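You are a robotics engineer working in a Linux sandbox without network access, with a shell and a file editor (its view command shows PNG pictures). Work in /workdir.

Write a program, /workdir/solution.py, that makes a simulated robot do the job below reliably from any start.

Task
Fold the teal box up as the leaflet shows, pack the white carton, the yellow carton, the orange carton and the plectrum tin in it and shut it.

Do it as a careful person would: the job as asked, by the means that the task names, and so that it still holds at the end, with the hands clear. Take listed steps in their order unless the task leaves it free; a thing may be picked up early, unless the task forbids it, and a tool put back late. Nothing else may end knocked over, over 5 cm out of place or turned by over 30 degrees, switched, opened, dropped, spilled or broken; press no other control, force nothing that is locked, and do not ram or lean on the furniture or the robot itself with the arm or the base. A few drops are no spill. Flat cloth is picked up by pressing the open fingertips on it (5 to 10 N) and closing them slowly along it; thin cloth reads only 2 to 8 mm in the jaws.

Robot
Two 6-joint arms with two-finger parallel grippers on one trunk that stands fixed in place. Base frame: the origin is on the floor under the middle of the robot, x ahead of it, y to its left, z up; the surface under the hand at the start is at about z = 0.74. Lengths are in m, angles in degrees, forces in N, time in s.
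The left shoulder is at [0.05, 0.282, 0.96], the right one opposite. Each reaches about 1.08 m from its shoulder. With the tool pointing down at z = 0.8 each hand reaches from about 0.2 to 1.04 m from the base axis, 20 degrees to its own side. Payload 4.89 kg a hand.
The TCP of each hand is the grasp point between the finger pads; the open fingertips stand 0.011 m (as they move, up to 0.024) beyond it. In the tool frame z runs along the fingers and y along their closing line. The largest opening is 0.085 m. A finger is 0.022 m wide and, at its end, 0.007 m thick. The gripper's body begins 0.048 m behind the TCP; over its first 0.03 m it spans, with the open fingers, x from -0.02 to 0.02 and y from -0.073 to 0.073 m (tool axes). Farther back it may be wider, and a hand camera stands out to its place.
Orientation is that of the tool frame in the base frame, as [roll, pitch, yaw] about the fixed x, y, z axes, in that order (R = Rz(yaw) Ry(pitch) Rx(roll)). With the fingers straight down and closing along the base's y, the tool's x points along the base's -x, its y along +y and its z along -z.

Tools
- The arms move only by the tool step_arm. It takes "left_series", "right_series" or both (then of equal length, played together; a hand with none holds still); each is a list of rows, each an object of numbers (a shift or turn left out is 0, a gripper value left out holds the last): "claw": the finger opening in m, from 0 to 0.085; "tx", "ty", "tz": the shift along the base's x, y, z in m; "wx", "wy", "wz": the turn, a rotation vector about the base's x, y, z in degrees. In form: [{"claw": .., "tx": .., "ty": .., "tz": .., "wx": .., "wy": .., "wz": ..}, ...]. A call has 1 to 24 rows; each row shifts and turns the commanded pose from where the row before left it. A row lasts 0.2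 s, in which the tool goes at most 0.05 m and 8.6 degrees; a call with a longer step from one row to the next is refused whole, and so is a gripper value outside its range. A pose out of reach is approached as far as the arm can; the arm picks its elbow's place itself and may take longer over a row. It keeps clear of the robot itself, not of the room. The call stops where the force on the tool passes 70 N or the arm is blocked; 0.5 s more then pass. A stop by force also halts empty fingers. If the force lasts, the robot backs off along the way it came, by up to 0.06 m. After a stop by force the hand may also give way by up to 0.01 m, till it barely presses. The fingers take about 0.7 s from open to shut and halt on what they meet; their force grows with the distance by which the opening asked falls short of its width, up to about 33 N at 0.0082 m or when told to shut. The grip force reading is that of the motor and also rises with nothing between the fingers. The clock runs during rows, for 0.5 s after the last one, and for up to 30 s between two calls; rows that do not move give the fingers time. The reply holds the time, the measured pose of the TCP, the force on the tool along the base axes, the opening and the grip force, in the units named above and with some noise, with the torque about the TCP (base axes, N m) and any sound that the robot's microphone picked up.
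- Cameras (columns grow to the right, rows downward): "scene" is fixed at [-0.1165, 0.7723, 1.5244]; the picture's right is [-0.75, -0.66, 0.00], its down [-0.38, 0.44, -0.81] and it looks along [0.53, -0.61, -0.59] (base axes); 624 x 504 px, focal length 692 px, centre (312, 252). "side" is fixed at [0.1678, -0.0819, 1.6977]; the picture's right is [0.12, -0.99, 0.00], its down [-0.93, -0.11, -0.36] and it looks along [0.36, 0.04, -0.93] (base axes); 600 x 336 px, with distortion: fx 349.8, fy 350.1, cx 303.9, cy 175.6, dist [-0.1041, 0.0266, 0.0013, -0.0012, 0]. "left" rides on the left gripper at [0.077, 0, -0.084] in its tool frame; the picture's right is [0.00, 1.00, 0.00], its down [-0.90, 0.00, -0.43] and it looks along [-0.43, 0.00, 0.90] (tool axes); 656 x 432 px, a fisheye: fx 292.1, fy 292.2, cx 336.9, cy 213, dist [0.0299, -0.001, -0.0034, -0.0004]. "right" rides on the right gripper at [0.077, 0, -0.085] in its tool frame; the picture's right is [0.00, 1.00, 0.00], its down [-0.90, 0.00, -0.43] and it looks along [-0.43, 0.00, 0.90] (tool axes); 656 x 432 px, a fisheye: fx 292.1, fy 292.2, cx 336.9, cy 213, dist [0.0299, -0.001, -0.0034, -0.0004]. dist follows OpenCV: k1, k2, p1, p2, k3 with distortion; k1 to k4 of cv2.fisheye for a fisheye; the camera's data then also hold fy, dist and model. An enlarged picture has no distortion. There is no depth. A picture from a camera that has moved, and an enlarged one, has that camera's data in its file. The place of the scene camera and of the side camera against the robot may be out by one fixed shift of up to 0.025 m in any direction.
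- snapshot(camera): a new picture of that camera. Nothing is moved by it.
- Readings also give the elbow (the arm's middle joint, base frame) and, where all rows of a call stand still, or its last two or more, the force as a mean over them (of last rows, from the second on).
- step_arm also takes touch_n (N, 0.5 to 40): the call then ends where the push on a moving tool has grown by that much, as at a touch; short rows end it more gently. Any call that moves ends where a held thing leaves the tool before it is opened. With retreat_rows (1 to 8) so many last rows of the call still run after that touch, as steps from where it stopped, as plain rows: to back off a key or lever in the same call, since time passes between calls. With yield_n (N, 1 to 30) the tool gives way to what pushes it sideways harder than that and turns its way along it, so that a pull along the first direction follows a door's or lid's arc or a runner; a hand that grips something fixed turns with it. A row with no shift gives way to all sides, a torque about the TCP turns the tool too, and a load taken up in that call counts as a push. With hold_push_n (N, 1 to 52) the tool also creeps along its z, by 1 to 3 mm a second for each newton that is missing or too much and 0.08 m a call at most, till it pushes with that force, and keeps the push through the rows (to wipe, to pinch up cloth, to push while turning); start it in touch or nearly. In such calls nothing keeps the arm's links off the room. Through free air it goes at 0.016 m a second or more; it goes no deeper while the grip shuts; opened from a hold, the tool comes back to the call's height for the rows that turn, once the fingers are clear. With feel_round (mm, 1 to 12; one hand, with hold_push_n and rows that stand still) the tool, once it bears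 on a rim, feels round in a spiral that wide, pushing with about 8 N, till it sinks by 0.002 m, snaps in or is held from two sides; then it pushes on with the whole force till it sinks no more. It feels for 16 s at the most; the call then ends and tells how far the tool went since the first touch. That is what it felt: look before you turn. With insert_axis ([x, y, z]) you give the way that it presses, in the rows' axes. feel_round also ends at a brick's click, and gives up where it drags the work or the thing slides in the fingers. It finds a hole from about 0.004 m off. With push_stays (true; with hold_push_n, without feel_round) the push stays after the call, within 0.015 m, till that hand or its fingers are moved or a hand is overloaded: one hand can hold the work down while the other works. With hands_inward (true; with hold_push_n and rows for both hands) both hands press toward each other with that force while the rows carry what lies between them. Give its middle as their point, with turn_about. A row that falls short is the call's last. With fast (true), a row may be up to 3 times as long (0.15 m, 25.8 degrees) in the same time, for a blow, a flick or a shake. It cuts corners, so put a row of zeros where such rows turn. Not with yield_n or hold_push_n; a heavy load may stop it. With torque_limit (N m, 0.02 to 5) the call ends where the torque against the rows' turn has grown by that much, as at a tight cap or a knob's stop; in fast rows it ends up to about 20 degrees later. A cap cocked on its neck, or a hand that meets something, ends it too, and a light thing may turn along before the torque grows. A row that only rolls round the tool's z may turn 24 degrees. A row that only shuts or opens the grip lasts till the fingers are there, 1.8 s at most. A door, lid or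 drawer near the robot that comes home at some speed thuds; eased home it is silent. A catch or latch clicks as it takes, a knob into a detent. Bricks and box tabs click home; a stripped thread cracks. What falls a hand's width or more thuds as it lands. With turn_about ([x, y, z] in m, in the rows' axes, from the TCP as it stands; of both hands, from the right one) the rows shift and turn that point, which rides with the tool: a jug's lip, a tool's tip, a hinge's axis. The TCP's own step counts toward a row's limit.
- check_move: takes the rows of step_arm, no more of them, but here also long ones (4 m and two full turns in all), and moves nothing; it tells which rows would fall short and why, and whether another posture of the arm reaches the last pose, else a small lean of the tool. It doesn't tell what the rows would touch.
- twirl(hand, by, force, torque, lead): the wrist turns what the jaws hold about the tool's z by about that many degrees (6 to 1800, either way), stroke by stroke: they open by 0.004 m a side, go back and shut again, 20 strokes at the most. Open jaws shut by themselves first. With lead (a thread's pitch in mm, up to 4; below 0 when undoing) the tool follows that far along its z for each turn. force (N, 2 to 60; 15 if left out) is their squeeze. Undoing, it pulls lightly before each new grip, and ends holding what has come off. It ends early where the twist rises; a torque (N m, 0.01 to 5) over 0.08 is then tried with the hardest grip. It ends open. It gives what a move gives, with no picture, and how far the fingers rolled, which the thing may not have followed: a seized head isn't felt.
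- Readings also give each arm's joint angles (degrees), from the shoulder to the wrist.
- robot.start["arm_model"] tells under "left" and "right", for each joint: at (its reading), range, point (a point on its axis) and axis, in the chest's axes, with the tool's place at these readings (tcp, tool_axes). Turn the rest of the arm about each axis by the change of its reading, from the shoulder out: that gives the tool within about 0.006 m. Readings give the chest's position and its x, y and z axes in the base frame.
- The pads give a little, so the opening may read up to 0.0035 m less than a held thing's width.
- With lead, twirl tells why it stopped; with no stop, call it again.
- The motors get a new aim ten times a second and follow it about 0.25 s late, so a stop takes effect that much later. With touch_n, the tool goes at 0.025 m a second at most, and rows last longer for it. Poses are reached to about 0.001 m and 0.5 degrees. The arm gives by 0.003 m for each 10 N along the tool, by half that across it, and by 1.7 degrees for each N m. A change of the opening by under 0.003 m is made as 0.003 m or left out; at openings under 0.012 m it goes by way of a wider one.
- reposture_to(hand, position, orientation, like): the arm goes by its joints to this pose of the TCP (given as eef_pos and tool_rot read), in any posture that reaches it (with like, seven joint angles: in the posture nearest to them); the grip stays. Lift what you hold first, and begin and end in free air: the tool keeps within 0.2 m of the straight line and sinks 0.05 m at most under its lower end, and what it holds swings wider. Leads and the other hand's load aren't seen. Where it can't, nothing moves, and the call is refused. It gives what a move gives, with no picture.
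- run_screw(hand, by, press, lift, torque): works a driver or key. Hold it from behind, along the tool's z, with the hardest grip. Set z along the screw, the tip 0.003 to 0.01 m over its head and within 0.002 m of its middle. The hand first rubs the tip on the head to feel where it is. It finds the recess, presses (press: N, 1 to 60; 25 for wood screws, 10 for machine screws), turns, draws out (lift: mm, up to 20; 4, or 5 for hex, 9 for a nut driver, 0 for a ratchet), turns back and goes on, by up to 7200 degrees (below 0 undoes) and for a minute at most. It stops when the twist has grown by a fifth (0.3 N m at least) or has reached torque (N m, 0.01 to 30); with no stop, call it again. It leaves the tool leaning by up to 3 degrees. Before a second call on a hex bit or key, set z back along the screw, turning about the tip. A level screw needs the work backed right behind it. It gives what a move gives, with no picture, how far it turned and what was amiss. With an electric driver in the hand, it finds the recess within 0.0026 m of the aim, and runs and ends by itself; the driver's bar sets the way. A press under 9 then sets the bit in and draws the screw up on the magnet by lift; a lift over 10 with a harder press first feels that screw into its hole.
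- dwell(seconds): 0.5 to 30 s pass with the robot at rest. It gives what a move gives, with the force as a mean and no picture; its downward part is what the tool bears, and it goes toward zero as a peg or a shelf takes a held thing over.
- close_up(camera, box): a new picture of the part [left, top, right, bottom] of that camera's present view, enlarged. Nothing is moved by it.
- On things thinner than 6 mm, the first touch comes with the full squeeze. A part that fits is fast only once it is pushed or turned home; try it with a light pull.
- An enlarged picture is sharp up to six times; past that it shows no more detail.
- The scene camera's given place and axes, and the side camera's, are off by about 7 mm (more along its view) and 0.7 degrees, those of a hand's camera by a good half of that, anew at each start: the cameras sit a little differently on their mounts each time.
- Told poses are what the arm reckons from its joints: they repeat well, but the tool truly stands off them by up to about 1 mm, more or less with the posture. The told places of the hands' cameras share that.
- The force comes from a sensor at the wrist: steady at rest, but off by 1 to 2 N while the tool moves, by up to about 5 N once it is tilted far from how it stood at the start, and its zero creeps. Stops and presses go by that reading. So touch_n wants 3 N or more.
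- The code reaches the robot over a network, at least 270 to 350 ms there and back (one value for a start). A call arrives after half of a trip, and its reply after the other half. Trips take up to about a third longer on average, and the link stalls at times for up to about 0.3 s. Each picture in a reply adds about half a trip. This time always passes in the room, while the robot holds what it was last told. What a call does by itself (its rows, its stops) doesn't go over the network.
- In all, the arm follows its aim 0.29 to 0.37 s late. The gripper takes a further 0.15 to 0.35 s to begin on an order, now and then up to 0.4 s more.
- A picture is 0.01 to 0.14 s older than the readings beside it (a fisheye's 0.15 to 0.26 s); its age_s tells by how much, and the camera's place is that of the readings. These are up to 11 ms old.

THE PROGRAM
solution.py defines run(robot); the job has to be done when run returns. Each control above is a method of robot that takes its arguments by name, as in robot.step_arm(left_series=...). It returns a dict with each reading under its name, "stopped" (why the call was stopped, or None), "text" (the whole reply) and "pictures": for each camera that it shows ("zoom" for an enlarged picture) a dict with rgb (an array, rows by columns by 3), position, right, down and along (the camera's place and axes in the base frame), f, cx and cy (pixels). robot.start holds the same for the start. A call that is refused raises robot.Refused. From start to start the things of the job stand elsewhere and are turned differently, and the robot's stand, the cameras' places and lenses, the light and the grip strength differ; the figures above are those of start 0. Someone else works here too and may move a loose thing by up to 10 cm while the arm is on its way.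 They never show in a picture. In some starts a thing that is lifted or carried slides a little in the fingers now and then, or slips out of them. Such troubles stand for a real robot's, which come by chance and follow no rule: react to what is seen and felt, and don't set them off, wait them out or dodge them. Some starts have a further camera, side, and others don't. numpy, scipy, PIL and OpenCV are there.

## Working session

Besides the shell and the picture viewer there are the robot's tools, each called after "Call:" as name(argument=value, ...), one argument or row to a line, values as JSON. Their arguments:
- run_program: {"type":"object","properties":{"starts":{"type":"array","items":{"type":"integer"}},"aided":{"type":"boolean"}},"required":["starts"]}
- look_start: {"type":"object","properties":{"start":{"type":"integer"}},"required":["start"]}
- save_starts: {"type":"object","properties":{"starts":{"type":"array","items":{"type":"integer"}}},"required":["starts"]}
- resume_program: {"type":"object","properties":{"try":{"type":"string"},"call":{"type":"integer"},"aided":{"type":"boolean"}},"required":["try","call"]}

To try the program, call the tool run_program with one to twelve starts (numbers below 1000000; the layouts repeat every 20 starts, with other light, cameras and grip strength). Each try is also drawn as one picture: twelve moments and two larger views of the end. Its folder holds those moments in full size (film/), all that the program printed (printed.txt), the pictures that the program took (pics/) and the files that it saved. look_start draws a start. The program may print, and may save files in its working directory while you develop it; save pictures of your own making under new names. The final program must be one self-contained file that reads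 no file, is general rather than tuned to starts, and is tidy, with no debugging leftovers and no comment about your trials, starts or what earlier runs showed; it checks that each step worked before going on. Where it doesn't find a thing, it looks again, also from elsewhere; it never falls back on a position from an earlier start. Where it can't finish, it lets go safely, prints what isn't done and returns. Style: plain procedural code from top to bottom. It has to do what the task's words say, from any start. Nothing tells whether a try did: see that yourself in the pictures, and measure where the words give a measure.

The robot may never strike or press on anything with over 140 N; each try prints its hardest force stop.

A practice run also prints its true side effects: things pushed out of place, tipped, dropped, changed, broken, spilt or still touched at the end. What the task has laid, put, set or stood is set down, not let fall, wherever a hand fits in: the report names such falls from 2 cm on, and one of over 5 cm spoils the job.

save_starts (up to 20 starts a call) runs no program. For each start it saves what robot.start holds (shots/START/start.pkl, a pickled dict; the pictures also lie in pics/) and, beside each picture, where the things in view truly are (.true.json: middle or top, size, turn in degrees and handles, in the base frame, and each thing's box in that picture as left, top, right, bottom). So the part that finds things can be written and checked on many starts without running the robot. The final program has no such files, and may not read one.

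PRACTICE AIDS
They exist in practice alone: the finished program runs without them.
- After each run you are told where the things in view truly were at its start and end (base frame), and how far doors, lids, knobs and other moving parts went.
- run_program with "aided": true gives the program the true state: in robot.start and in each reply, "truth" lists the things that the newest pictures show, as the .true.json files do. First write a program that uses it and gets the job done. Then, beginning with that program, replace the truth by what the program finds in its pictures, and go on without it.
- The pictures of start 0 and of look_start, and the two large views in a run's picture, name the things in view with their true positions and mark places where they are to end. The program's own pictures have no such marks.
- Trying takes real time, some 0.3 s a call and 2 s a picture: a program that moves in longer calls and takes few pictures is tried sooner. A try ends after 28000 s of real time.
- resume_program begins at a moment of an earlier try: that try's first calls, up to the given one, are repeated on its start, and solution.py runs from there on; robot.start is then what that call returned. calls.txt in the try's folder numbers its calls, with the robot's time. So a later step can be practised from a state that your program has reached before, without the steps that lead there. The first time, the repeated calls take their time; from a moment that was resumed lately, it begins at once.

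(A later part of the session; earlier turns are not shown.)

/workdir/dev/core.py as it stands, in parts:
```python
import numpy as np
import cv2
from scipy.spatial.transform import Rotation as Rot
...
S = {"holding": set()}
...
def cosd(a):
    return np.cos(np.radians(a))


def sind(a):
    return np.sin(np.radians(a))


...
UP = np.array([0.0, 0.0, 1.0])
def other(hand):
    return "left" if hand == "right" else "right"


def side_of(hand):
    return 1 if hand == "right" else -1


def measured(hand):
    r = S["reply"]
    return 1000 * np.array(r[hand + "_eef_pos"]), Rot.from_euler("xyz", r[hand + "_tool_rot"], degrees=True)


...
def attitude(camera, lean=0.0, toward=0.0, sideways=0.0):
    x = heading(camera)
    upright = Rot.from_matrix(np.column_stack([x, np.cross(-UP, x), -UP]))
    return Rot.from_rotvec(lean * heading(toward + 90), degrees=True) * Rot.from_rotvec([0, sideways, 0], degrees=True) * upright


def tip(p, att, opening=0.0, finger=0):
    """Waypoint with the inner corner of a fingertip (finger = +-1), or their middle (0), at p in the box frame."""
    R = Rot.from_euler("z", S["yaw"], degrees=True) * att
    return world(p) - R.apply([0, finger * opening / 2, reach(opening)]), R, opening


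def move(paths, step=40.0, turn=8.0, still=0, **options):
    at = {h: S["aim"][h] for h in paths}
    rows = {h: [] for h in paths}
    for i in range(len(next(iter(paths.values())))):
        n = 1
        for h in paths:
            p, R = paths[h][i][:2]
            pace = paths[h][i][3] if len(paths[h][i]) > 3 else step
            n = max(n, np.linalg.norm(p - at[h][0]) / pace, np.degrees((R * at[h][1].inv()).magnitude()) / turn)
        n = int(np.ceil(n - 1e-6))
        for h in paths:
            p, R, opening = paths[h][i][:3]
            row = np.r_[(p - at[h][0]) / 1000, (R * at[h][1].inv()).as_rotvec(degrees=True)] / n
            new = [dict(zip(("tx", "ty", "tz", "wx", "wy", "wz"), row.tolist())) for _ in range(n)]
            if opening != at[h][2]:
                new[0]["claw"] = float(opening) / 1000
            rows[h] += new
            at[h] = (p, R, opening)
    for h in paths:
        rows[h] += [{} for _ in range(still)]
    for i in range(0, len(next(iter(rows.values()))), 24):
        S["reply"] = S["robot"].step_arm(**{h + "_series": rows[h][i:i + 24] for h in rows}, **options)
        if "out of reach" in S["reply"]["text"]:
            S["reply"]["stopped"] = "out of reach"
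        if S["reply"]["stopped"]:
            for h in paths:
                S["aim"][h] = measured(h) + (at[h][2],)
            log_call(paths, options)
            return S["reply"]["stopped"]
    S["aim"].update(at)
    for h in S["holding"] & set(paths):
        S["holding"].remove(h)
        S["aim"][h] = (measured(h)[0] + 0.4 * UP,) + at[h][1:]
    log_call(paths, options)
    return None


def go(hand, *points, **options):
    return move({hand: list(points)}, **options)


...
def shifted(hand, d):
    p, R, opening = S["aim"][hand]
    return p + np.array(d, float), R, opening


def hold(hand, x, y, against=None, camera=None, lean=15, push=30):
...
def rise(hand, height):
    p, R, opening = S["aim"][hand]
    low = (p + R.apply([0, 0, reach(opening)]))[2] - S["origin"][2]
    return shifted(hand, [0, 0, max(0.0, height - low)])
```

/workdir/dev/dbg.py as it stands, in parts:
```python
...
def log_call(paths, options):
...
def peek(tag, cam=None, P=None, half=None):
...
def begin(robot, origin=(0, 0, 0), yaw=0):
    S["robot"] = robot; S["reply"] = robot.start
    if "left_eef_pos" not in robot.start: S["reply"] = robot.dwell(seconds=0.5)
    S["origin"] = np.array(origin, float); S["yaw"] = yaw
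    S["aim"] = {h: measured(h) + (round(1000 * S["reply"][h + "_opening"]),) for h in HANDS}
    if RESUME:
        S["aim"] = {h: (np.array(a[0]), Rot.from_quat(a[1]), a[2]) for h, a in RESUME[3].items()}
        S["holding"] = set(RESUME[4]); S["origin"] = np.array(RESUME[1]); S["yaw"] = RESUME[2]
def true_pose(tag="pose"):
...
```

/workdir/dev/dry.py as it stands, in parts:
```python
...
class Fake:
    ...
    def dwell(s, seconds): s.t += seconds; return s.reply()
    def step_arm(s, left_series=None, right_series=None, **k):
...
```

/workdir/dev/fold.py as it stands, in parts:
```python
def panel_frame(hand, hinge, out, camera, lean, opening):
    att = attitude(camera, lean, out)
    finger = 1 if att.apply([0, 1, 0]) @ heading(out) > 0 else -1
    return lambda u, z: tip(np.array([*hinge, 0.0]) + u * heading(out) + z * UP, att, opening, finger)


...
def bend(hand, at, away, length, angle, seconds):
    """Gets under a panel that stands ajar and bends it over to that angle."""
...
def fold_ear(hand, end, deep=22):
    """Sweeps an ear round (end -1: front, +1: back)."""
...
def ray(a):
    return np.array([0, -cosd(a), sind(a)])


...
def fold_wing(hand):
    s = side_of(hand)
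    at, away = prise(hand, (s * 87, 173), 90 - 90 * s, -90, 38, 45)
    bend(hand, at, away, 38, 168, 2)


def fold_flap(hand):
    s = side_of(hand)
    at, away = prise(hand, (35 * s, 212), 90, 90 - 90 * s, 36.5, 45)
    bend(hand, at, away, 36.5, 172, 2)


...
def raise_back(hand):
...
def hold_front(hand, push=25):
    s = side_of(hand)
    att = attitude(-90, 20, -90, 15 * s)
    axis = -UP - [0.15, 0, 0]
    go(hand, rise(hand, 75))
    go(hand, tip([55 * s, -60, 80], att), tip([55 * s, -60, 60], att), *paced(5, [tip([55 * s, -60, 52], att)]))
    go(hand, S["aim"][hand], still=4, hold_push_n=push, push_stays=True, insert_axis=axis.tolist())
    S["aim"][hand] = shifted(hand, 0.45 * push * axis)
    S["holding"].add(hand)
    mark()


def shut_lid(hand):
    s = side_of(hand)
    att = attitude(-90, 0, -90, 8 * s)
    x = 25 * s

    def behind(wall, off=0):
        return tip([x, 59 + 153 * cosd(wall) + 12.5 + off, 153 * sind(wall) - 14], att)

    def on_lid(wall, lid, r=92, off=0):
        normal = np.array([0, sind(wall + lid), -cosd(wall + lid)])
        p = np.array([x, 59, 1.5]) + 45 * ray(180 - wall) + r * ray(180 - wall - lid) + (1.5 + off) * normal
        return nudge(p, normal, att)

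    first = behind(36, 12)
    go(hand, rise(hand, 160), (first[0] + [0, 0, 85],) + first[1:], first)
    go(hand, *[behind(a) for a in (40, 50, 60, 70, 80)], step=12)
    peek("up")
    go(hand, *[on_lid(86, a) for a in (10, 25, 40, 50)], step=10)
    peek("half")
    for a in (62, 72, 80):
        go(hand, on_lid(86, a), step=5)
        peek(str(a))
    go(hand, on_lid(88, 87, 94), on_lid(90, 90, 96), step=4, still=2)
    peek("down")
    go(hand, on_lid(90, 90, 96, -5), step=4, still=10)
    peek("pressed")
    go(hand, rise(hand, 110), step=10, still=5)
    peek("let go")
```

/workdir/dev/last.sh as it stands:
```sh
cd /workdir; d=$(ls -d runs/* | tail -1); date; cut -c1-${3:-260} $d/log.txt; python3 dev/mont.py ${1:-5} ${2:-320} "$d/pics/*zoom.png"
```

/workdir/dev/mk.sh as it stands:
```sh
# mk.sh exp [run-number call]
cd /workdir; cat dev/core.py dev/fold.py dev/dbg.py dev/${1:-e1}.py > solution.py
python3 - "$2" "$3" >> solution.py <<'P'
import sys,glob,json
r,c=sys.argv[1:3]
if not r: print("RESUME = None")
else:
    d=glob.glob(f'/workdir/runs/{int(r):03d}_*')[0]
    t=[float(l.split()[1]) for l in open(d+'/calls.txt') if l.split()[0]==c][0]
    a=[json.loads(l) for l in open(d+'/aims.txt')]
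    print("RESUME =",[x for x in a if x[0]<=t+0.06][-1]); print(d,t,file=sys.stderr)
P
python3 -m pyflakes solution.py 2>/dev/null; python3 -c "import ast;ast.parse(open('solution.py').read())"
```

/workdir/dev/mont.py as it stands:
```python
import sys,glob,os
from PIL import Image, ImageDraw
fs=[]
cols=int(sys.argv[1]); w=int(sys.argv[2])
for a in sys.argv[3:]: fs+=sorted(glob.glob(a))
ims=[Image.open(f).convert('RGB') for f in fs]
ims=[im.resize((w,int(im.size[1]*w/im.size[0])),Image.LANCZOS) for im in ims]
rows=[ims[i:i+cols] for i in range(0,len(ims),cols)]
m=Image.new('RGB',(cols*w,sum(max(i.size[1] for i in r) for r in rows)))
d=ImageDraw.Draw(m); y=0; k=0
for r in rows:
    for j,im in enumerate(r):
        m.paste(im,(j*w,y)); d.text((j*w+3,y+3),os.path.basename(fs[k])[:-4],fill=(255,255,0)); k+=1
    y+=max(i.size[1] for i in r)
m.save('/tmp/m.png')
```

```bash
cd /workdir; sh dev/last.sh 4 400
```

```text
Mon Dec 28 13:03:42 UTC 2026
t=454.4 r tip [ 23.2 -37.7  42. ] err [-0.9 -0.8  5. ] F [ 1.2 -1.8 13.7] o 0.0 | hold [-0.4 -1.4 24.8] 
t=456.7 r tip [ 22.8 -34.7  42.1] err [-1.3 -2.7  5.1] F [ 1.5 -8.  15.7] o 0.0 | hold [-0.4 -1.3 25. ] 
  <dragged> ([0.489, 0.045, 0.741], -92.0, 0) WT=88.5 IW=90.6 LF=92.9 LID=96.3 FW=89.4 RLW=89.9 RS=89.9 LS=89.9 LLW=87.7 BW=87.3
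t=460.2 r tip [ 22.  -29.4  42.3] err [-1.9 -2.4  5.3] F [-0.1 -8.9 16.4] o 0.0 | hold [-0.4 -0.9 24.8] 
  <dragged> ([0.489, 0.045, 0.741], -92.0, 0) WT=88.5 LID=96.3 LF=93.1 IW=90.6 FW=89.4 RLW=89.9 RS=89.9 LS=89.9 LLW=87.7 BW=87.3
t=463.1 r tip [ 22.  -25.1  42.5] err [-1.8 -3.1  5.4] F [-0.9 -9.4 17.1] o 0.0 | hold [-0.4 -0.8 24.8] 
  <dragged> ([0.489, 0.045, 0.741], -92.0, 0) WT=88.5 LID=96.3 LF=93.3 IW=90.6 FW=89.4 RLW=89.9 RS=89.9 LS=89.9 LLW=87.7 BW=87.3
t=466.1 r tip [ 22.8 -22.9  44.8] err [-1.1 -0.9 -0.2] F [-1.1  0.2  1. ] o 0.0 | hold [-0.3 -1.5 25.5] 
  <up> ([0.489, 0.045, 0.742], -92.0, 0) LID=95.3 WT=88.5 LF=93.6 IW=90.6 FW=89.4 RLW=89.9 RS=89.9 LS=89.9 LLW=87.7 BW=87.4
t=469.2 r tip [ 22.9 -22.4  52.2] err [-1.  -0.4 -0.8] F [-0.5  0.6  0.7] o 0.0 | hold [-0.3 -1.5 25.5] 
  <up> ([0.489, 0.045, 0.742], -92.0, 0) LID=90.4 WT=88.5 LF=93.6 IW=90.6 FW=89.4 RLW=89.9 LLW=87.7 RS=89.9 LS=89.9 BW=87.0
t=472.3 r tip [ 22.6 -22.8  60.4] err [-1.3 -0.8 -0.6] F [-0.8  0.2  0.4] o 0.0 | hold [-0.3 -1.5 25.5] 
  <up> ([0.489, 0.045, 0.742], -92.0, 0) LID=86.2 LF=93.6 WT=88.5 IW=90.6 FW=89.4 RLW=89.9 LLW=87.7 LS=89.9 RS=89.9 BW=86.5
t=475.3 r tip [ 22.9 -22.8  68.3] err [-1.  -0.8 -0.7] F [-1.1  0.1  0.6] o 0.0 | hold [-0.4 -1.4 25.5] 
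  <up> ([0.489, 0.045, 0.742], -92.0, 0) LID=82.1 LF=93.6 WT=88.5 FW=89.4 IW=90.6 LLW=87.7 RLW=89.9 LS=89.9 RS=89.9 BW=86.0
t=478.4 r tip [ 23.  -22.5  76.5] err [-0.9 -0.5 -0.5] F [-0.5  0.6  0.3] o 0.0 | hold [-0.4 -1.5 25.4] 
  <up> ([0.489, 0.045, 0.742], -92.0, 0) LF=93.6 LID=78.1 WT=88.5 FW=89.4 IW=90.6 LLW=87.7 RLW=89.9 LS=89.9 RS=89.9 BW=85.4
t=481.4 r tip [ 22.8 -22.7  84. ] err [-1.1 -0.7 -1. ] F [-0.9  0.4  0. ] o 0.0 | hold [-0.3 -1.4 25.4] 
  <up> ([0.489, 0.045, 0.742], -92.0, 0) LF=93.6 LID=74.9 WT=88.5 FW=89.4 IW=90.6 LLW=87.7 RLW=89.9 LS=89.9 RS=89.9 BW=84.8
t=484.5 r tip [ 22.9 -22.3  92. ] err [-1.  -0.3 -1. ] F [-0.8  0.3  0.1] o 0.0 | hold [-0.4 -1.4 25.5] 
  <up> ([0.489, 0.045, 0.742], -92.0, 0) LF=93.6 WT=88.5 LID=74.6 FW=89.4 IW=90.6 LLW=87.7 LS=89.9 RLW=89.9 RS=89.9 BW=84.8
```

View /tmp/m.png

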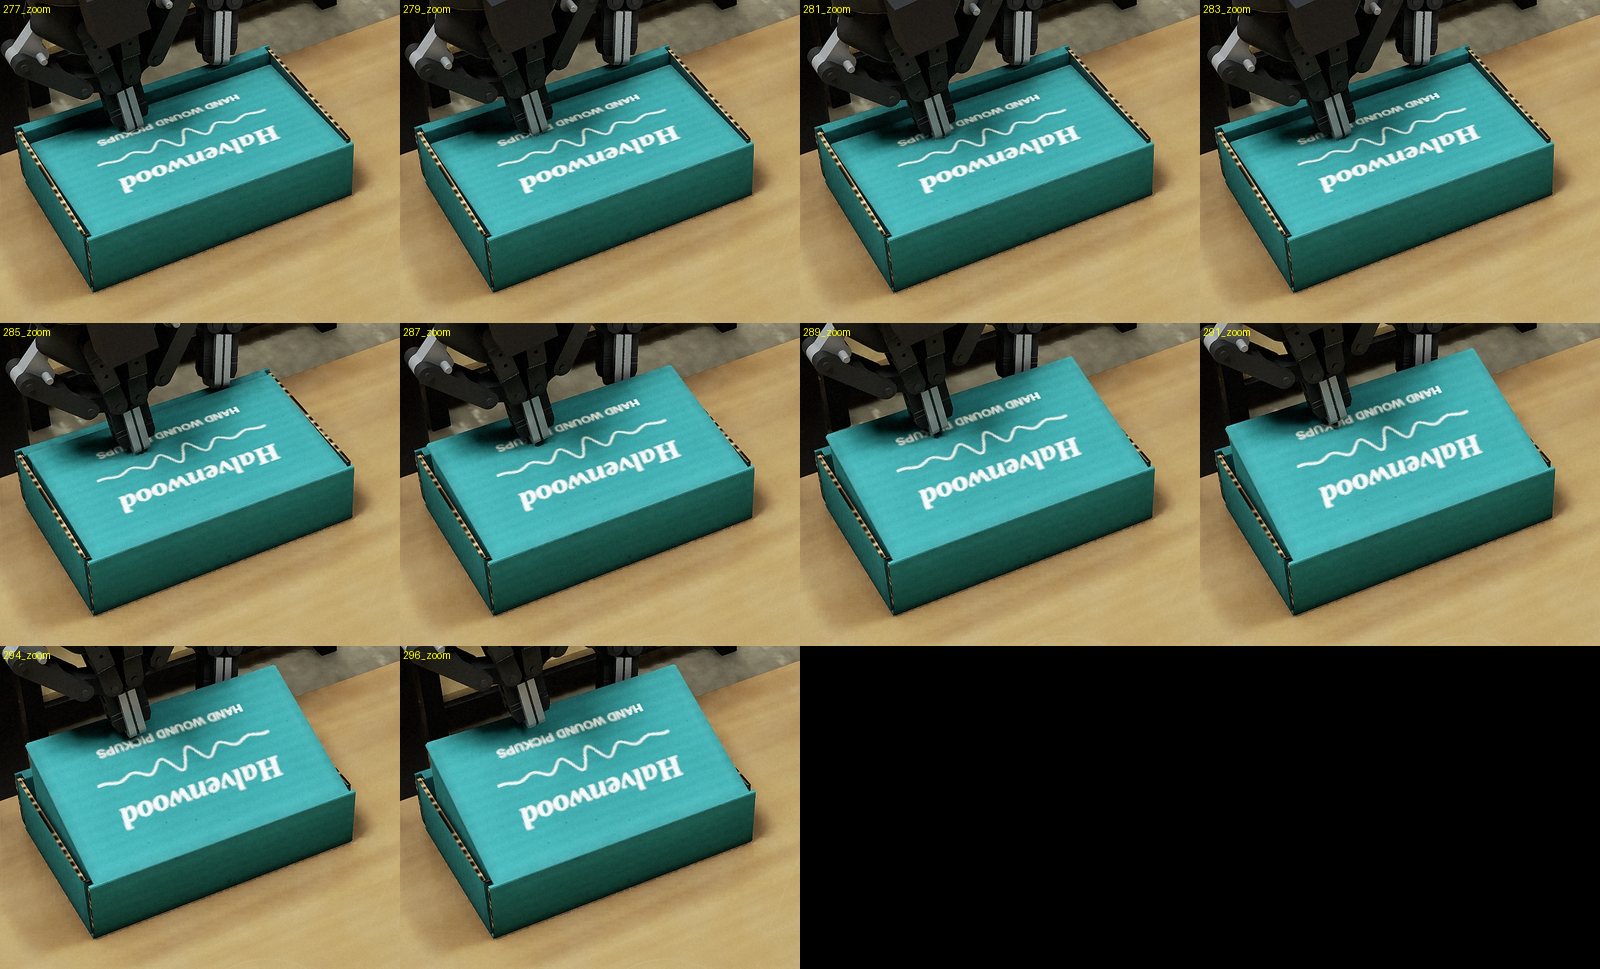

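```bash
cd /workdir; python3 - <<'E'
s=open('dev/fold.py').read()
s=s[:s.index("def shut_lid(hand):")]
s=s.replace("bend(hand, at, away, 36.5, 172, 2)","bend(hand, at, away, 36.5, 126, 0)")
s+='''def shut_lid(hand):
    s = side_of(hand)
    x = 25 * s

    def rear(p, lean, opening):
        att = attitude(90 - 90 * s, lean, -90, 0)
        return tip(p, att, opening, np.sign(att.apply([0, 1, 0])[1]))

    def behind(wall, off=0):
        return rear([x, 60.5 + 153 * cosd(wall) + off, 153 * sind(wall) - 14], 0, 80)

    def on_lid(angle, r):
        return np.array([x, 60, 46.5]) + r * ray(90 - angle) + 1.5 * ray(180 - angle)

    def tucking(angle, flap, a=23, r=72):
        p = on_lid(angle, r)
        q = on_lid(angle, 108) - 1.5 * ray(180 - angle) + a * ray(90 - angle - flap) + 1.5 * ray(180 - angle - flap)
        d = p - q
        return rear(p, np.degrees(np.arctan2(d[2], d[1])), np.linalg.norm(d))

    first = behind(36, 12)
    go(hand, rise(hand, 160), (first[0] + [0, 0, 85],) + first[1:], first)
    go(hand, *[behind(a) for a in (40, 50, 60, 70, 80)], step=12)
    peek("up")
    go(hand, *[rear(on_lid(a, r), 0, 80) for a, r in ((10, 88), (25, 82), (40, 76), (55, 72))], step=10)
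    peek("half")
    go(hand, tucking(56, 60), still=2, step=5)
    peek("near")
    go(hand, tucking(57, 75), tucking(59, 90), tucking(62, 102), step=2, still=2)
    peek("bent")
    go(hand, tucking(68, 102), tucking(74, 101), step=3)
    peek("in")
    go(hand, rear(on_lid(75, 72), 10, 50), rear(on_lid(76, 72), 3, 62), rear(on_lid(77, 72), 0, 75), step=2, still=1)
    peek("open")
    go(hand, rear(on_lid(85, 74), 0, 75), rear(on_lid(93, 76), 0, 75), step=4, still=3)
    peek("down")
    go(other(hand), rise(other(hand), 100), shifted(other(hand), [-40, 60 * s, 70]))
    go(hand, rise(hand, 110), step=10, still=5)
    peek("let go")
'''
open('dev/fold.py','w').write(s)
s=open('dev/core.py').read()
a=s.index("def move(paths"); b=s.index("def go(hand")
s=s[:a]+'''def move(paths, step=40.0, turn=8.0, still=0, **options):
    poses = {h: [] for h in paths}
    for i in range(len(next(iter(paths.values())))):
        last = {h: (poses[h] or [S["aim"][h]])[-1] for h in paths}
        n = 1
        for h in paths:
            p, R = paths[h][i][:2]
            pace = paths[h][i][3] if len(paths[h][i]) > 3 else step
            n = max(n, np.linalg.norm(p - last[h][0]) / pace, np.degrees((R * last[h][1].inv()).magnitude()) / turn)
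        n = int(np.ceil(n - 1e-6))
        for h in paths:
            (p, R, opening), (p0, R0, _) = paths[h][i][:3], last[h]
            poses[h] += [(p0 + (p - p0) * k / n, Rot.from_rotvec((R * R0.inv()).as_rotvec() * k / n) * R0, opening) for k in range(1, n + 1)]
    for h in paths:
        poses[h] += poses[h][-1:] * still
    done, total = 0, len(next(iter(poses.values())))
    while done < total:
        series = {}
        for h in paths:
            series[h + "_series"] = []
            for p, R, opening in poses[h][done:done + 24]:
                p0, R0, opening0 = S["aim"][h]
                row = dict(zip(("tx", "ty", "tz", "wx", "wy", "wz"), np.r_[(p - p0) / 1000, (R * R0.inv()).as_rotvec(degrees=True)].tolist()))
                if opening != opening0:
                    row["claw"] = float(opening) / 1000
                series[h + "_series"].append(row)
                S["aim"][h] = (p, R, opening)
        reply = S["reply"] = S["robot"].step_arm(**series, **options)
        stop = reply["stopped"] or ("out of reach" if "out of reach" in reply["text"] else None)
        if stop:
            row = re.search(r"row (\\d+)", stop)
            done = min(total, done + (int(row.group(1)) if row else 1)) - 1
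            for h in paths:
                S["aim"][h] = measured(h) + (poses[h][done][2],)
            log_call(paths, options)
            if "left the tool" not in stop or options.get("carrying"):
                return stop
            near = min(range(max(0, done - 6), done + 1), key=lambda i: sum(np.linalg.norm(poses[h][i][0] - S["aim"][h][0]) for h in paths))
            done = near + 1
        else:
            done += 24
    for h in S["holding"] & set(paths):
        S["holding"].remove(h)
        S["aim"][h] = (measured(h)[0] + 0.4 * UP,) + S["aim"][h][1:]
    log_call(paths, options)
    return None


'''+s[b:]
s=s.replace("import numpy as np\n","import re\nimport numpy as np\n",1)
open('dev/core.py','w').write(s)
E
grep -n " 319.2 \| 319.[3-9] " runs/032_start14/calls.txt
cat > dev/e2.py <<'E'
def run(robot):
    begin(robot)
    S["peekat"] = [0, 110, 20]; S["peekhalf"] = 0.2
    at = panel_frame("right", (35, 212), 90, 0, 10, 36)
    bend("right", at, at(43.5, 22), 36.5, 126, 0)
    go("left", rise("left", 75), tip([-150, 173, 80], attitude(-90, 9, 180), 36))
    hold("right", 45, 160, 180)
    true_pose()
    fold_wing("left")
    hold("right", 45, 0)
    true_pose()
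    fold_ear("left", 1)
    go("right", rise("right", 75), tip([130, 130, 80], attitude(-90)))
    hold("left", -35, -22, camera=-90)
    true_pose()
    raise_back("right")
    S["peekat"] = [0, 20, 50]; S["peekhalf"] = 0.16
    go("right", tip([140, 63, 160], attitude(0)))
    hold_front("left")
    true_pose()
    shut_lid("right")
    robot.dwell(seconds=10)
    peek("end")
E
c=$(grep " 319.2 " runs/032_start14/calls.txt | cut -d' ' -f1); sh dev/mk.sh e2 32 $c; python3 dev/dry.py 15
```

```text
161:161 319.2 s step_arm
162:162 319.6 s close_up
10 (8, 'row 24/24', 'L link-1', 'R smallbox')  bend:187 < fold_wing:289 < run:448
11 (8, 'row 3/3', 'L link-1', 'R smallbox')  bend:187 < fold_wing:289 < run:448
38 (2, 'row 8/8', 'L link-1', 'R smallbox')  shut_lid:373 < run:460
39 (5, 'row 1/10', 'L link-1', 'R smallbox')  shut_lid:375 < run:460
40 (2, 'row 6/9', 'L link-1', 'R smallbox')  shut_lid:377 < run:460
41 (1, 'row 2/4', 'L link-1', 'R smallbox')  shut_lid:379 < run:460
calls 42 time 125/workdir/runs/032_start14 319.2
```

```bash
cd /workdir; sed -i 's/att = attitude(-90, 20, -90, 15 \* s)/att = attitude(-90, 20, -90, 24 * s)/; s/tip(\[55 \* s, -60/tip([58 * s, -59/g; s/    x = 25 \* s/    x = 30 * s/' dev/fold.py; sh dev/mk.sh e2 32 161; python3 dev/dry.py 15
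```

```text
10 (8, 'row 24/24', 'L link-1', 'R smallbox')  bend:187 < fold_wing:289 < run:448
11 (8, 'row 3/3', 'L link-1', 'R smallbox')  bend:187 < fold_wing:289 < run:448
38 (12, 'row 8/8', 'L link-1', 'R smallbox')  shut_lid:373 < run:460
39 (13, 'row 1/10', 'L link-1', 'R smallbox')  shut_lid:375 < run:460
40 (9, 'row 5/9', 'L link-1', 'R smallbox')  shut_lid:377 < run:460
41 (9, 'row 1/4', 'L link-1', 'R smallbox') {'left': 'left REACH err 0 q [  4.  -3. 154. 173.  68.   4.]'} shut_lid:379 < run:460
calls 42 time 125/workdir/runs/032_start14 319.2
```

Call:
resume_program(
  try="runs/032_start14",
  call=161,
  aided=true,
)

```text
start 14: the program ran to its end; ended at 471 s after 69 calls; force stops 0; side effects: none; picture: runs/036_start14/film.png
truly, at the start (base frame, m): teal box middle [0.545, 0.079, 0.741], turned -90.0 degrees; white carton middle [0.551, 0.324, 0.75], turned 2.0 degrees; teal box inside top [0.546, 0.079, 0.743], turned -90.0 degrees; yellow carton middle [0.644, 0.361, 0.75], turned -96.0 degrees; orange carton middle [0.617, -0.242, 0.75], turned 21.0 degrees; plectrum tin middle [0.573, -0.141, 0.748], turned -16.0 degrees; teal box left side middle [0.545, 0.194, 0.741], turned to 0.0 degrees (shut 90.0, open 0.0); teal box left back ear middle [0.626, 0.193, 0.741], turned to 0.0 degrees (shut 90.0, open 0.0); teal box left front ear middle [0.461, 0.194, 0.741], turned to -0.0 degrees (shut 90.0, open 0.0); teal box left lid wing middle [0.706, 0.182, 0.741], turned to 0.0 degrees (shut 90.0, open 0.0); teal box right back ear middle [0.625, -0.035, 0.741], turned to 0.0 degrees (shut 90.0, open 0.0); teal box right lid wing middle [0.705, -0.025, 0.741], turned to 0.0 degrees (shut 90.0, open 0.0);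 teal box right side middle [0.544, -0.035, 0.741], turned to 0.0 degrees (shut 90.0, open 0.0); teal box back wall middle [0.626, 0.079, 0.741], turned to -0.0 degrees (shut 90.0, open 0.0); teal box front wall middle [0.463, 0.08, 0.741], turned to -0.0 degrees (shut 90.0, open 0.0); teal box right front ear middle [0.46, -0.034, 0.741], turned to -0.0 degrees (shut 90.0, open 0.0)
truly, at the end (base frame, m): teal box middle [0.489, 0.042, 0.742], turned -92.0 degrees; white carton middle [0.551, 0.324, 0.75], turned 2.0 degrees; teal box inside top [0.491, 0.042, 0.743], turned -92.0 degrees; yellow carton middle [0.644, 0.361, 0.75], turned -96.0 degrees; orange carton middle [0.617, -0.242, 0.75], turned 21.0 degrees; plectrum tin middle [0.573, -0.141, 0.748], turned -16.0 degrees; teal box wall top middle [0.433, 0.044, 0.787], turned to 88.5 degrees (shut 90.0, open 0.0); teal box lid middle [0.494, 0.042, 0.784], turned to 93.6 degrees (shut 90.0, open 0.0); teal box inner wall middle [0.437, 0.044, 0.765], turned to 90.6 degrees (shut 90.0, open 0.0); teal box front wall middle [0.43, 0.044, 0.764], turned to 89.3 degrees (shut 90.0, open 0.0); teal box lid flap middle [0.44, 0.044, 0.762], turned to 86.5 degrees (shut 90.0, open 0.0); teal box right lid wing middle [0.49, -0.045, 0.767], turned to 90.2 degrees (shut 90.0, open 0.0); teal box right side middle [0.486, -0.05, 0.764], turned to 89.5 degrees (shut 90.0, open 0.0); teal box right back ear middle [0.543, -0.026, 0.764], turned to 89.5 degrees (shut 90.0, open 0.0); teal box back wall middle [0.548, 0.04, 0.764], turned to 89.5 degrees (shut 90.0, open 0.0); teal box left side middle [0.492, 0.133, 0.764], turned to 89.5 degrees (shut 90.0, open 0.0)
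truly, parts that move: teal box left side turns from 90 (shut) to 0 (open) degrees: 0 at the start, 0 to 89.5 on the way, 89.5 at the end; teal box left back ear turns from 90 (shut) to 0 (open) degrees: 0 at the start, -0.6 to 156.7 on the way, 85.4 at the end; teal box left front ear turns from 90 (shut) to 0 (open) degrees: -0 at the start, -0 to 89.6 on the way, 89.6 at the end; teal box left lid wing turns from 90 (shut) to 0 (open) degrees: 0 at the start, 0 to 165.8 on the way, 93.7 at the end; teal box right back ear turns from 90 (shut) to 0 (open) degrees: 0 at the start, 0 to 90 on the way, 89.5 at the end; teal box right lid wing turns from 90 (shut) to 0 (open) degrees: 0 at the start, 0 to 95.4 on the way, 90.2 at the end; teal box right side turns from 90 (shut) to 0 (open) degrees: 0 at the start, 0 to 89.5 on the way, 89.5 at the end; teal box back wall turns from 90 (shut) to 0 (open) degrees: -0 at the start, -0.1 to 90.5 on the way, 89.5 at the end
```

```bash
cd /workdir; d=$(ls -d runs/* | tail -1); grep "<" $d/log.txt | head -11 | cut -c1-150; tail -28 $d/log.txt | cut -c1-200; python3 dev/mont.py 4 400 $(ls $d/pics/*zoom.png | tail -12)
```

```text
  <bent> ([0.49, 0.043, 0.742], -91.0, 0) LF=116.2 RLW=95.4 LBE=-0.5 RBE=86.5 LS=89.2 RS=89.2 IW=90.6
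  <let go> ([0.49, 0.043, 0.742], -91.0, 0) LBE=-0.5 LF=62.2 RLW=95.4 RBE=86.5 LS=89.2 IW=90.6 RS=89.2
  <pose> ([0.491, 0.043, 0.742], -91.0, 0) RLW=95.4 LF=62.2 RBE=86.5 LBE=-0.5 RS=89.2 LS=89.2 IW=90.6
  <prised> ([0.491, 0.043, 0.742], -91.0, 0) RLW=95.4 LLW=39.7 LF=62.2 LBE=-0.5 RBE=86.5 RS=89.2 LS=89.2 IW=90.6
  <bent> ([0.491, 0.043, 0.742], -91.0, 0) RLW=95.4 LLW=165.8 LF=62.2 LBE=-0.5 RBE=86.5 RS=89.2 LS=89.2 IW=90.6
  <let go> ([0.491, 0.043, 0.742], -91.0, 0) RLW=95.4 LF=62.2 LLW=95.4 RBE=86.5 LBE=-0.5 RS=89.2 LS=89.2 IW=90.6
  <pose> ([0.49, 0.043, 0.741], -91.0, 0) RS=89.2 RBE=86.5 IW=90.6 WT=88.5 FW=89.3 LLW=95.4 LBE=-0.5 LFE=89.6 LF=62.2
  <ear round> ([0.49, 0.043, 0.741], -91.0, 0) LS=89.2 LBE=156.7 RS=89.2 RBE=86.5 IW=90.6 WT=88.5 FW=89.3 LLW=95.4 RLW=95.4
  <ear let go> ([0.49, 0.043, 0.741], -91.0, 0) RS=89.2 RBE=86.5 IW=90.6 LBE=85.4 WT=88.5 FW=89.3 LS=89.2 LLW=95.4 LFE=89.6
  <pose> ([0.49, 0.043, 0.741], -91.0, 0) IW=90.6 LS=89.2 FW=89.3 WT=88.5 LBE=85.4 RLW=95.4 RBE=86.5 RS=89.2
  <pinched> ([0.49, 0.043, 0.741], -91.0, 0) RLW=90.1 IW=90.6 LS=89.2 FW=89.3 WT=88.5 LBE=85.4 LF=62.2 RBE=86.5
t=410.7 r tip [ 86.4 110.4  90.1] err [ 0.5 -0.9 -1.1] F [-1.  -1.7  0.5] o 36.0 | hold [-2.8 -3.2 31.3] 
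t=412.1 r tip [ 86.6  62.6 127.7] err [ 0.7 -0.7 -1.2] F [-1.1 -1.3 -0.8] o 36.0 | hold [-3.  -2.8 31.3] 
  <let go> ([0.49, 0.043, 0.741], -91.0, 0) IW=90.6 LS=89.2 FW=89.3 WT=88.5 LBE=85.4 RLW=90.2 BW=41.5 RBE=86.6 RS=89.2 LID=0.7
t=416.2 r tip [140.4  61.7 158.7] err [ 0.5 -1.2 -1.3] F [-0.8 -0.  -0.5] o 0.0 | hold [-2.8 -3.  31.3] 
t=417.8 l tip [-36.1 -23.6  73.3] err [ 0.   0.  -0.4] F [-0.3 -0.   0.2] o 0.0 
t=420.1 l tip [-57.8 -58.7  51.9] err [ 0.2  0.4 -0. ] F [-0.1  0.3  1. ] o 0.0 
t=422.2 l tip [-57.6 -58.7  48.7] err [ 0.3 -0.  -3.5] F [-2.1  0.1 17.5] o 0.0 
  <pose> ([0.49, 0.043, 0.742], -91.0, 0) LFE=89.6 WT=88.5 FW=89.3 IW=90.6 LS=89.2 RLW=90.2 LBE=85.4 RFE=89.6 BW=41.5 RBE=86.6
t=425.5 r tip [ 29.7 155.7  75.3] err [-0.3 -0.5 -0.7] F [-1.1  0.3  0.8] o 80.0 | hold [-2.4 -0.6 26.3] 
t=429.4 r tip [ 29.8  46.2 135.4] err [-0.3 -0.8 -1.3] F [-0.2  0.6  0.2] o 80.0 | hold [-1.9 -1.2 25.9] 
  <up> ([0.49, 0.043, 0.742], -91.0, 1) LF=62.4 LID=4.9 WT=88.5 RLW=90.2 FW=89.4 IW=90.6 LS=89.1 LLW=94.1 BW=76.0 RBE=88.4
t=433.9 r tip [ 30.2 -38.9  88.5] err [ 0.1 -0.8 -0.7] F [-0.2  0.7  3.7] o 80.4 | hold [-1.7 -0.3 25.5] 
  <half> ([0.49, 0.043, 0.741], -91.0, 0) LF=62.3 WT=88.5 LID=53.6 LLW=94.1 RLW=90.2 FW=89.3 IW=90.6 LS=89.1 RS=89.1 RBE=90.0
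t=436.5 r tip [ 30.2 -26.5  91.9] err [0. 0. 0.] F [-1.   1.1  1.9] o 50.8 | hold [-2.  -1.9 25.3] STOP stopped in row 7 (right hand): the held thing left the tool; the commanded pose is now the measu
t=438.6 r tip [ 29.8 -25.3  93.7] err [-0.2 -0.5  0.5] F [-0.3 -0.4  1.8] o 53.6 | hold [-2.2 -1.2 25.4] 
  <near> ([0.489, 0.042, 0.741], -92.0, 0) LF=70.1 LID=53.6 WT=88.5 LLW=94.1 RLW=90.2 FW=89.7 IW=90.6 LS=89.1 RFE=89.6 RS=89.1
t=442.4 r tip [ 29.9 -23.1  80. ] err [-0.1 -0.   1.4] F [-0.4 -2.4  2. ] o 41.3 | hold [-2.  -1.2 24.9] 
  <bent> ([0.489, 0.042, 0.741], -92.0, 0) LF=91.4 LID=69.3 WT=88.5 LLW=94.0 RLW=90.2 FW=89.7 IW=90.6 LS=89.1 RFE=89.6 RS=89.1
t=445.6 r tip [ 30.4 -28.7  61.2] err [ 0.4 -0.6  0.6] F [-1.  -3.6  1. ] o 40.8 | hold [-1.9 -1.2 24.8] 
  <in> ([0.489, 0.042, 0.741], -92.0, 0) LF=95.1 WT=88.5 LID=77.9 IW=90.6 FW=89.6 RFE=89.6 LLW=93.7 RLW=90.2 LS=89.1 RS=89.1
t=449.3 r tip [ 30.2 -46.6  65. ] err [0.3 0.6 0.8] F [-0.3  2.1  2.4] o 75.1 | hold [-1.8 -1.8 25.1] 
  <open> ([0.489, 0.042, 0.742], -92.0, 0) LF=93.9 WT=88.5 IW=90.6 FW=89.4 LID=78.9 RFE=89.6 LLW=93.7 RLW=90.2 LS=89.1 RS=89.1
t=452.8 r tip [ 30.8 -53.4  44.8] err [ 0.8 -0.1  0.7] F [0.4 1.2 2.7] o 75.1 | hold [-1.8 -1.6 25. ] 
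  <down> ([0.489, 0.042, 0.741], -92.0, 0) WT=88.5 IW=90.6 FW=89.5 LF=87.4 LID=92.7 LLW=93.7 LS=89.4 RLW=90.2 RS=89.4 RBE=90.0
t=455.3 l tip [-116.6 -101.3  108.8] err [ 0.   0.  -0.4] F [-1.2 -0.3  0.2] o 0.0 
t=458.8 r tip [ 30.8 -53.6 109.5] err [ 0.7 -0.2 -0.4] F [-0.8  0.2 -0.6] o 74.8 
  <let go> ([0.489, 0.042, 0.742], -92.0, 0) WT=88.5 LID=93.6 IW=90.6 FW=89.3 LF=86.5 RLW=90.2 RS=89.5 RBE=89.5 BW=89.5 LS=89.5
  <end> ([0.489, 0.042, 0.742], -92.0, 0) WT=88.5 LID=93.6 IW=90.6 FW=89.3 LF=86.5 RLW=90.2 RS=89.5 RBE=89.5 BW=89.5 LS=89.5
```

View /tmp/m.png

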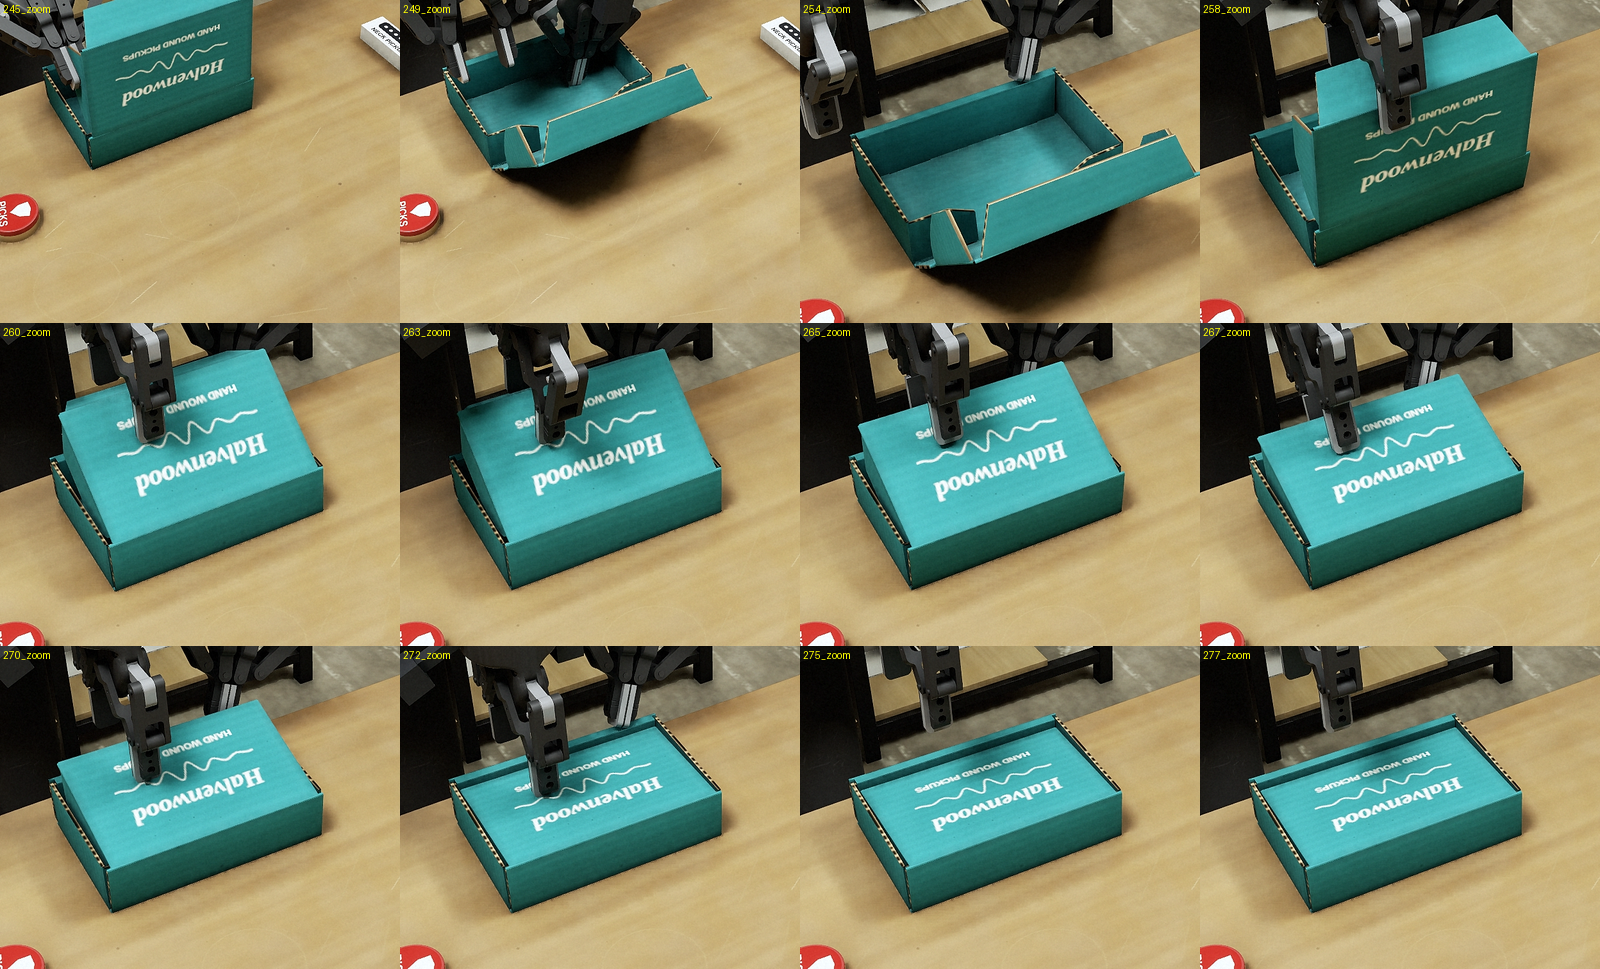

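```bash
cd /workdir; grep -c heard runs/036_start14/log.txt; grep heard runs/036_start14/log.txt | cut -c1-300; ls shots/3 shots/3/pics; python3 dev/mont.py 5 380 $(for i in $(seq 0 19); do ls shots/$i/pics/*scene.png; done)
```

```text
0
shots/3:
pics
start.pkl

shots/3/pics:
000_left.json
000_left.png
000_left.true.json
000_right.json
000_right.png
000_right.true.json
000_scene.json
000_scene.png
000_scene.true.json
000_side.json
000_side.png
000_side.true.json
```

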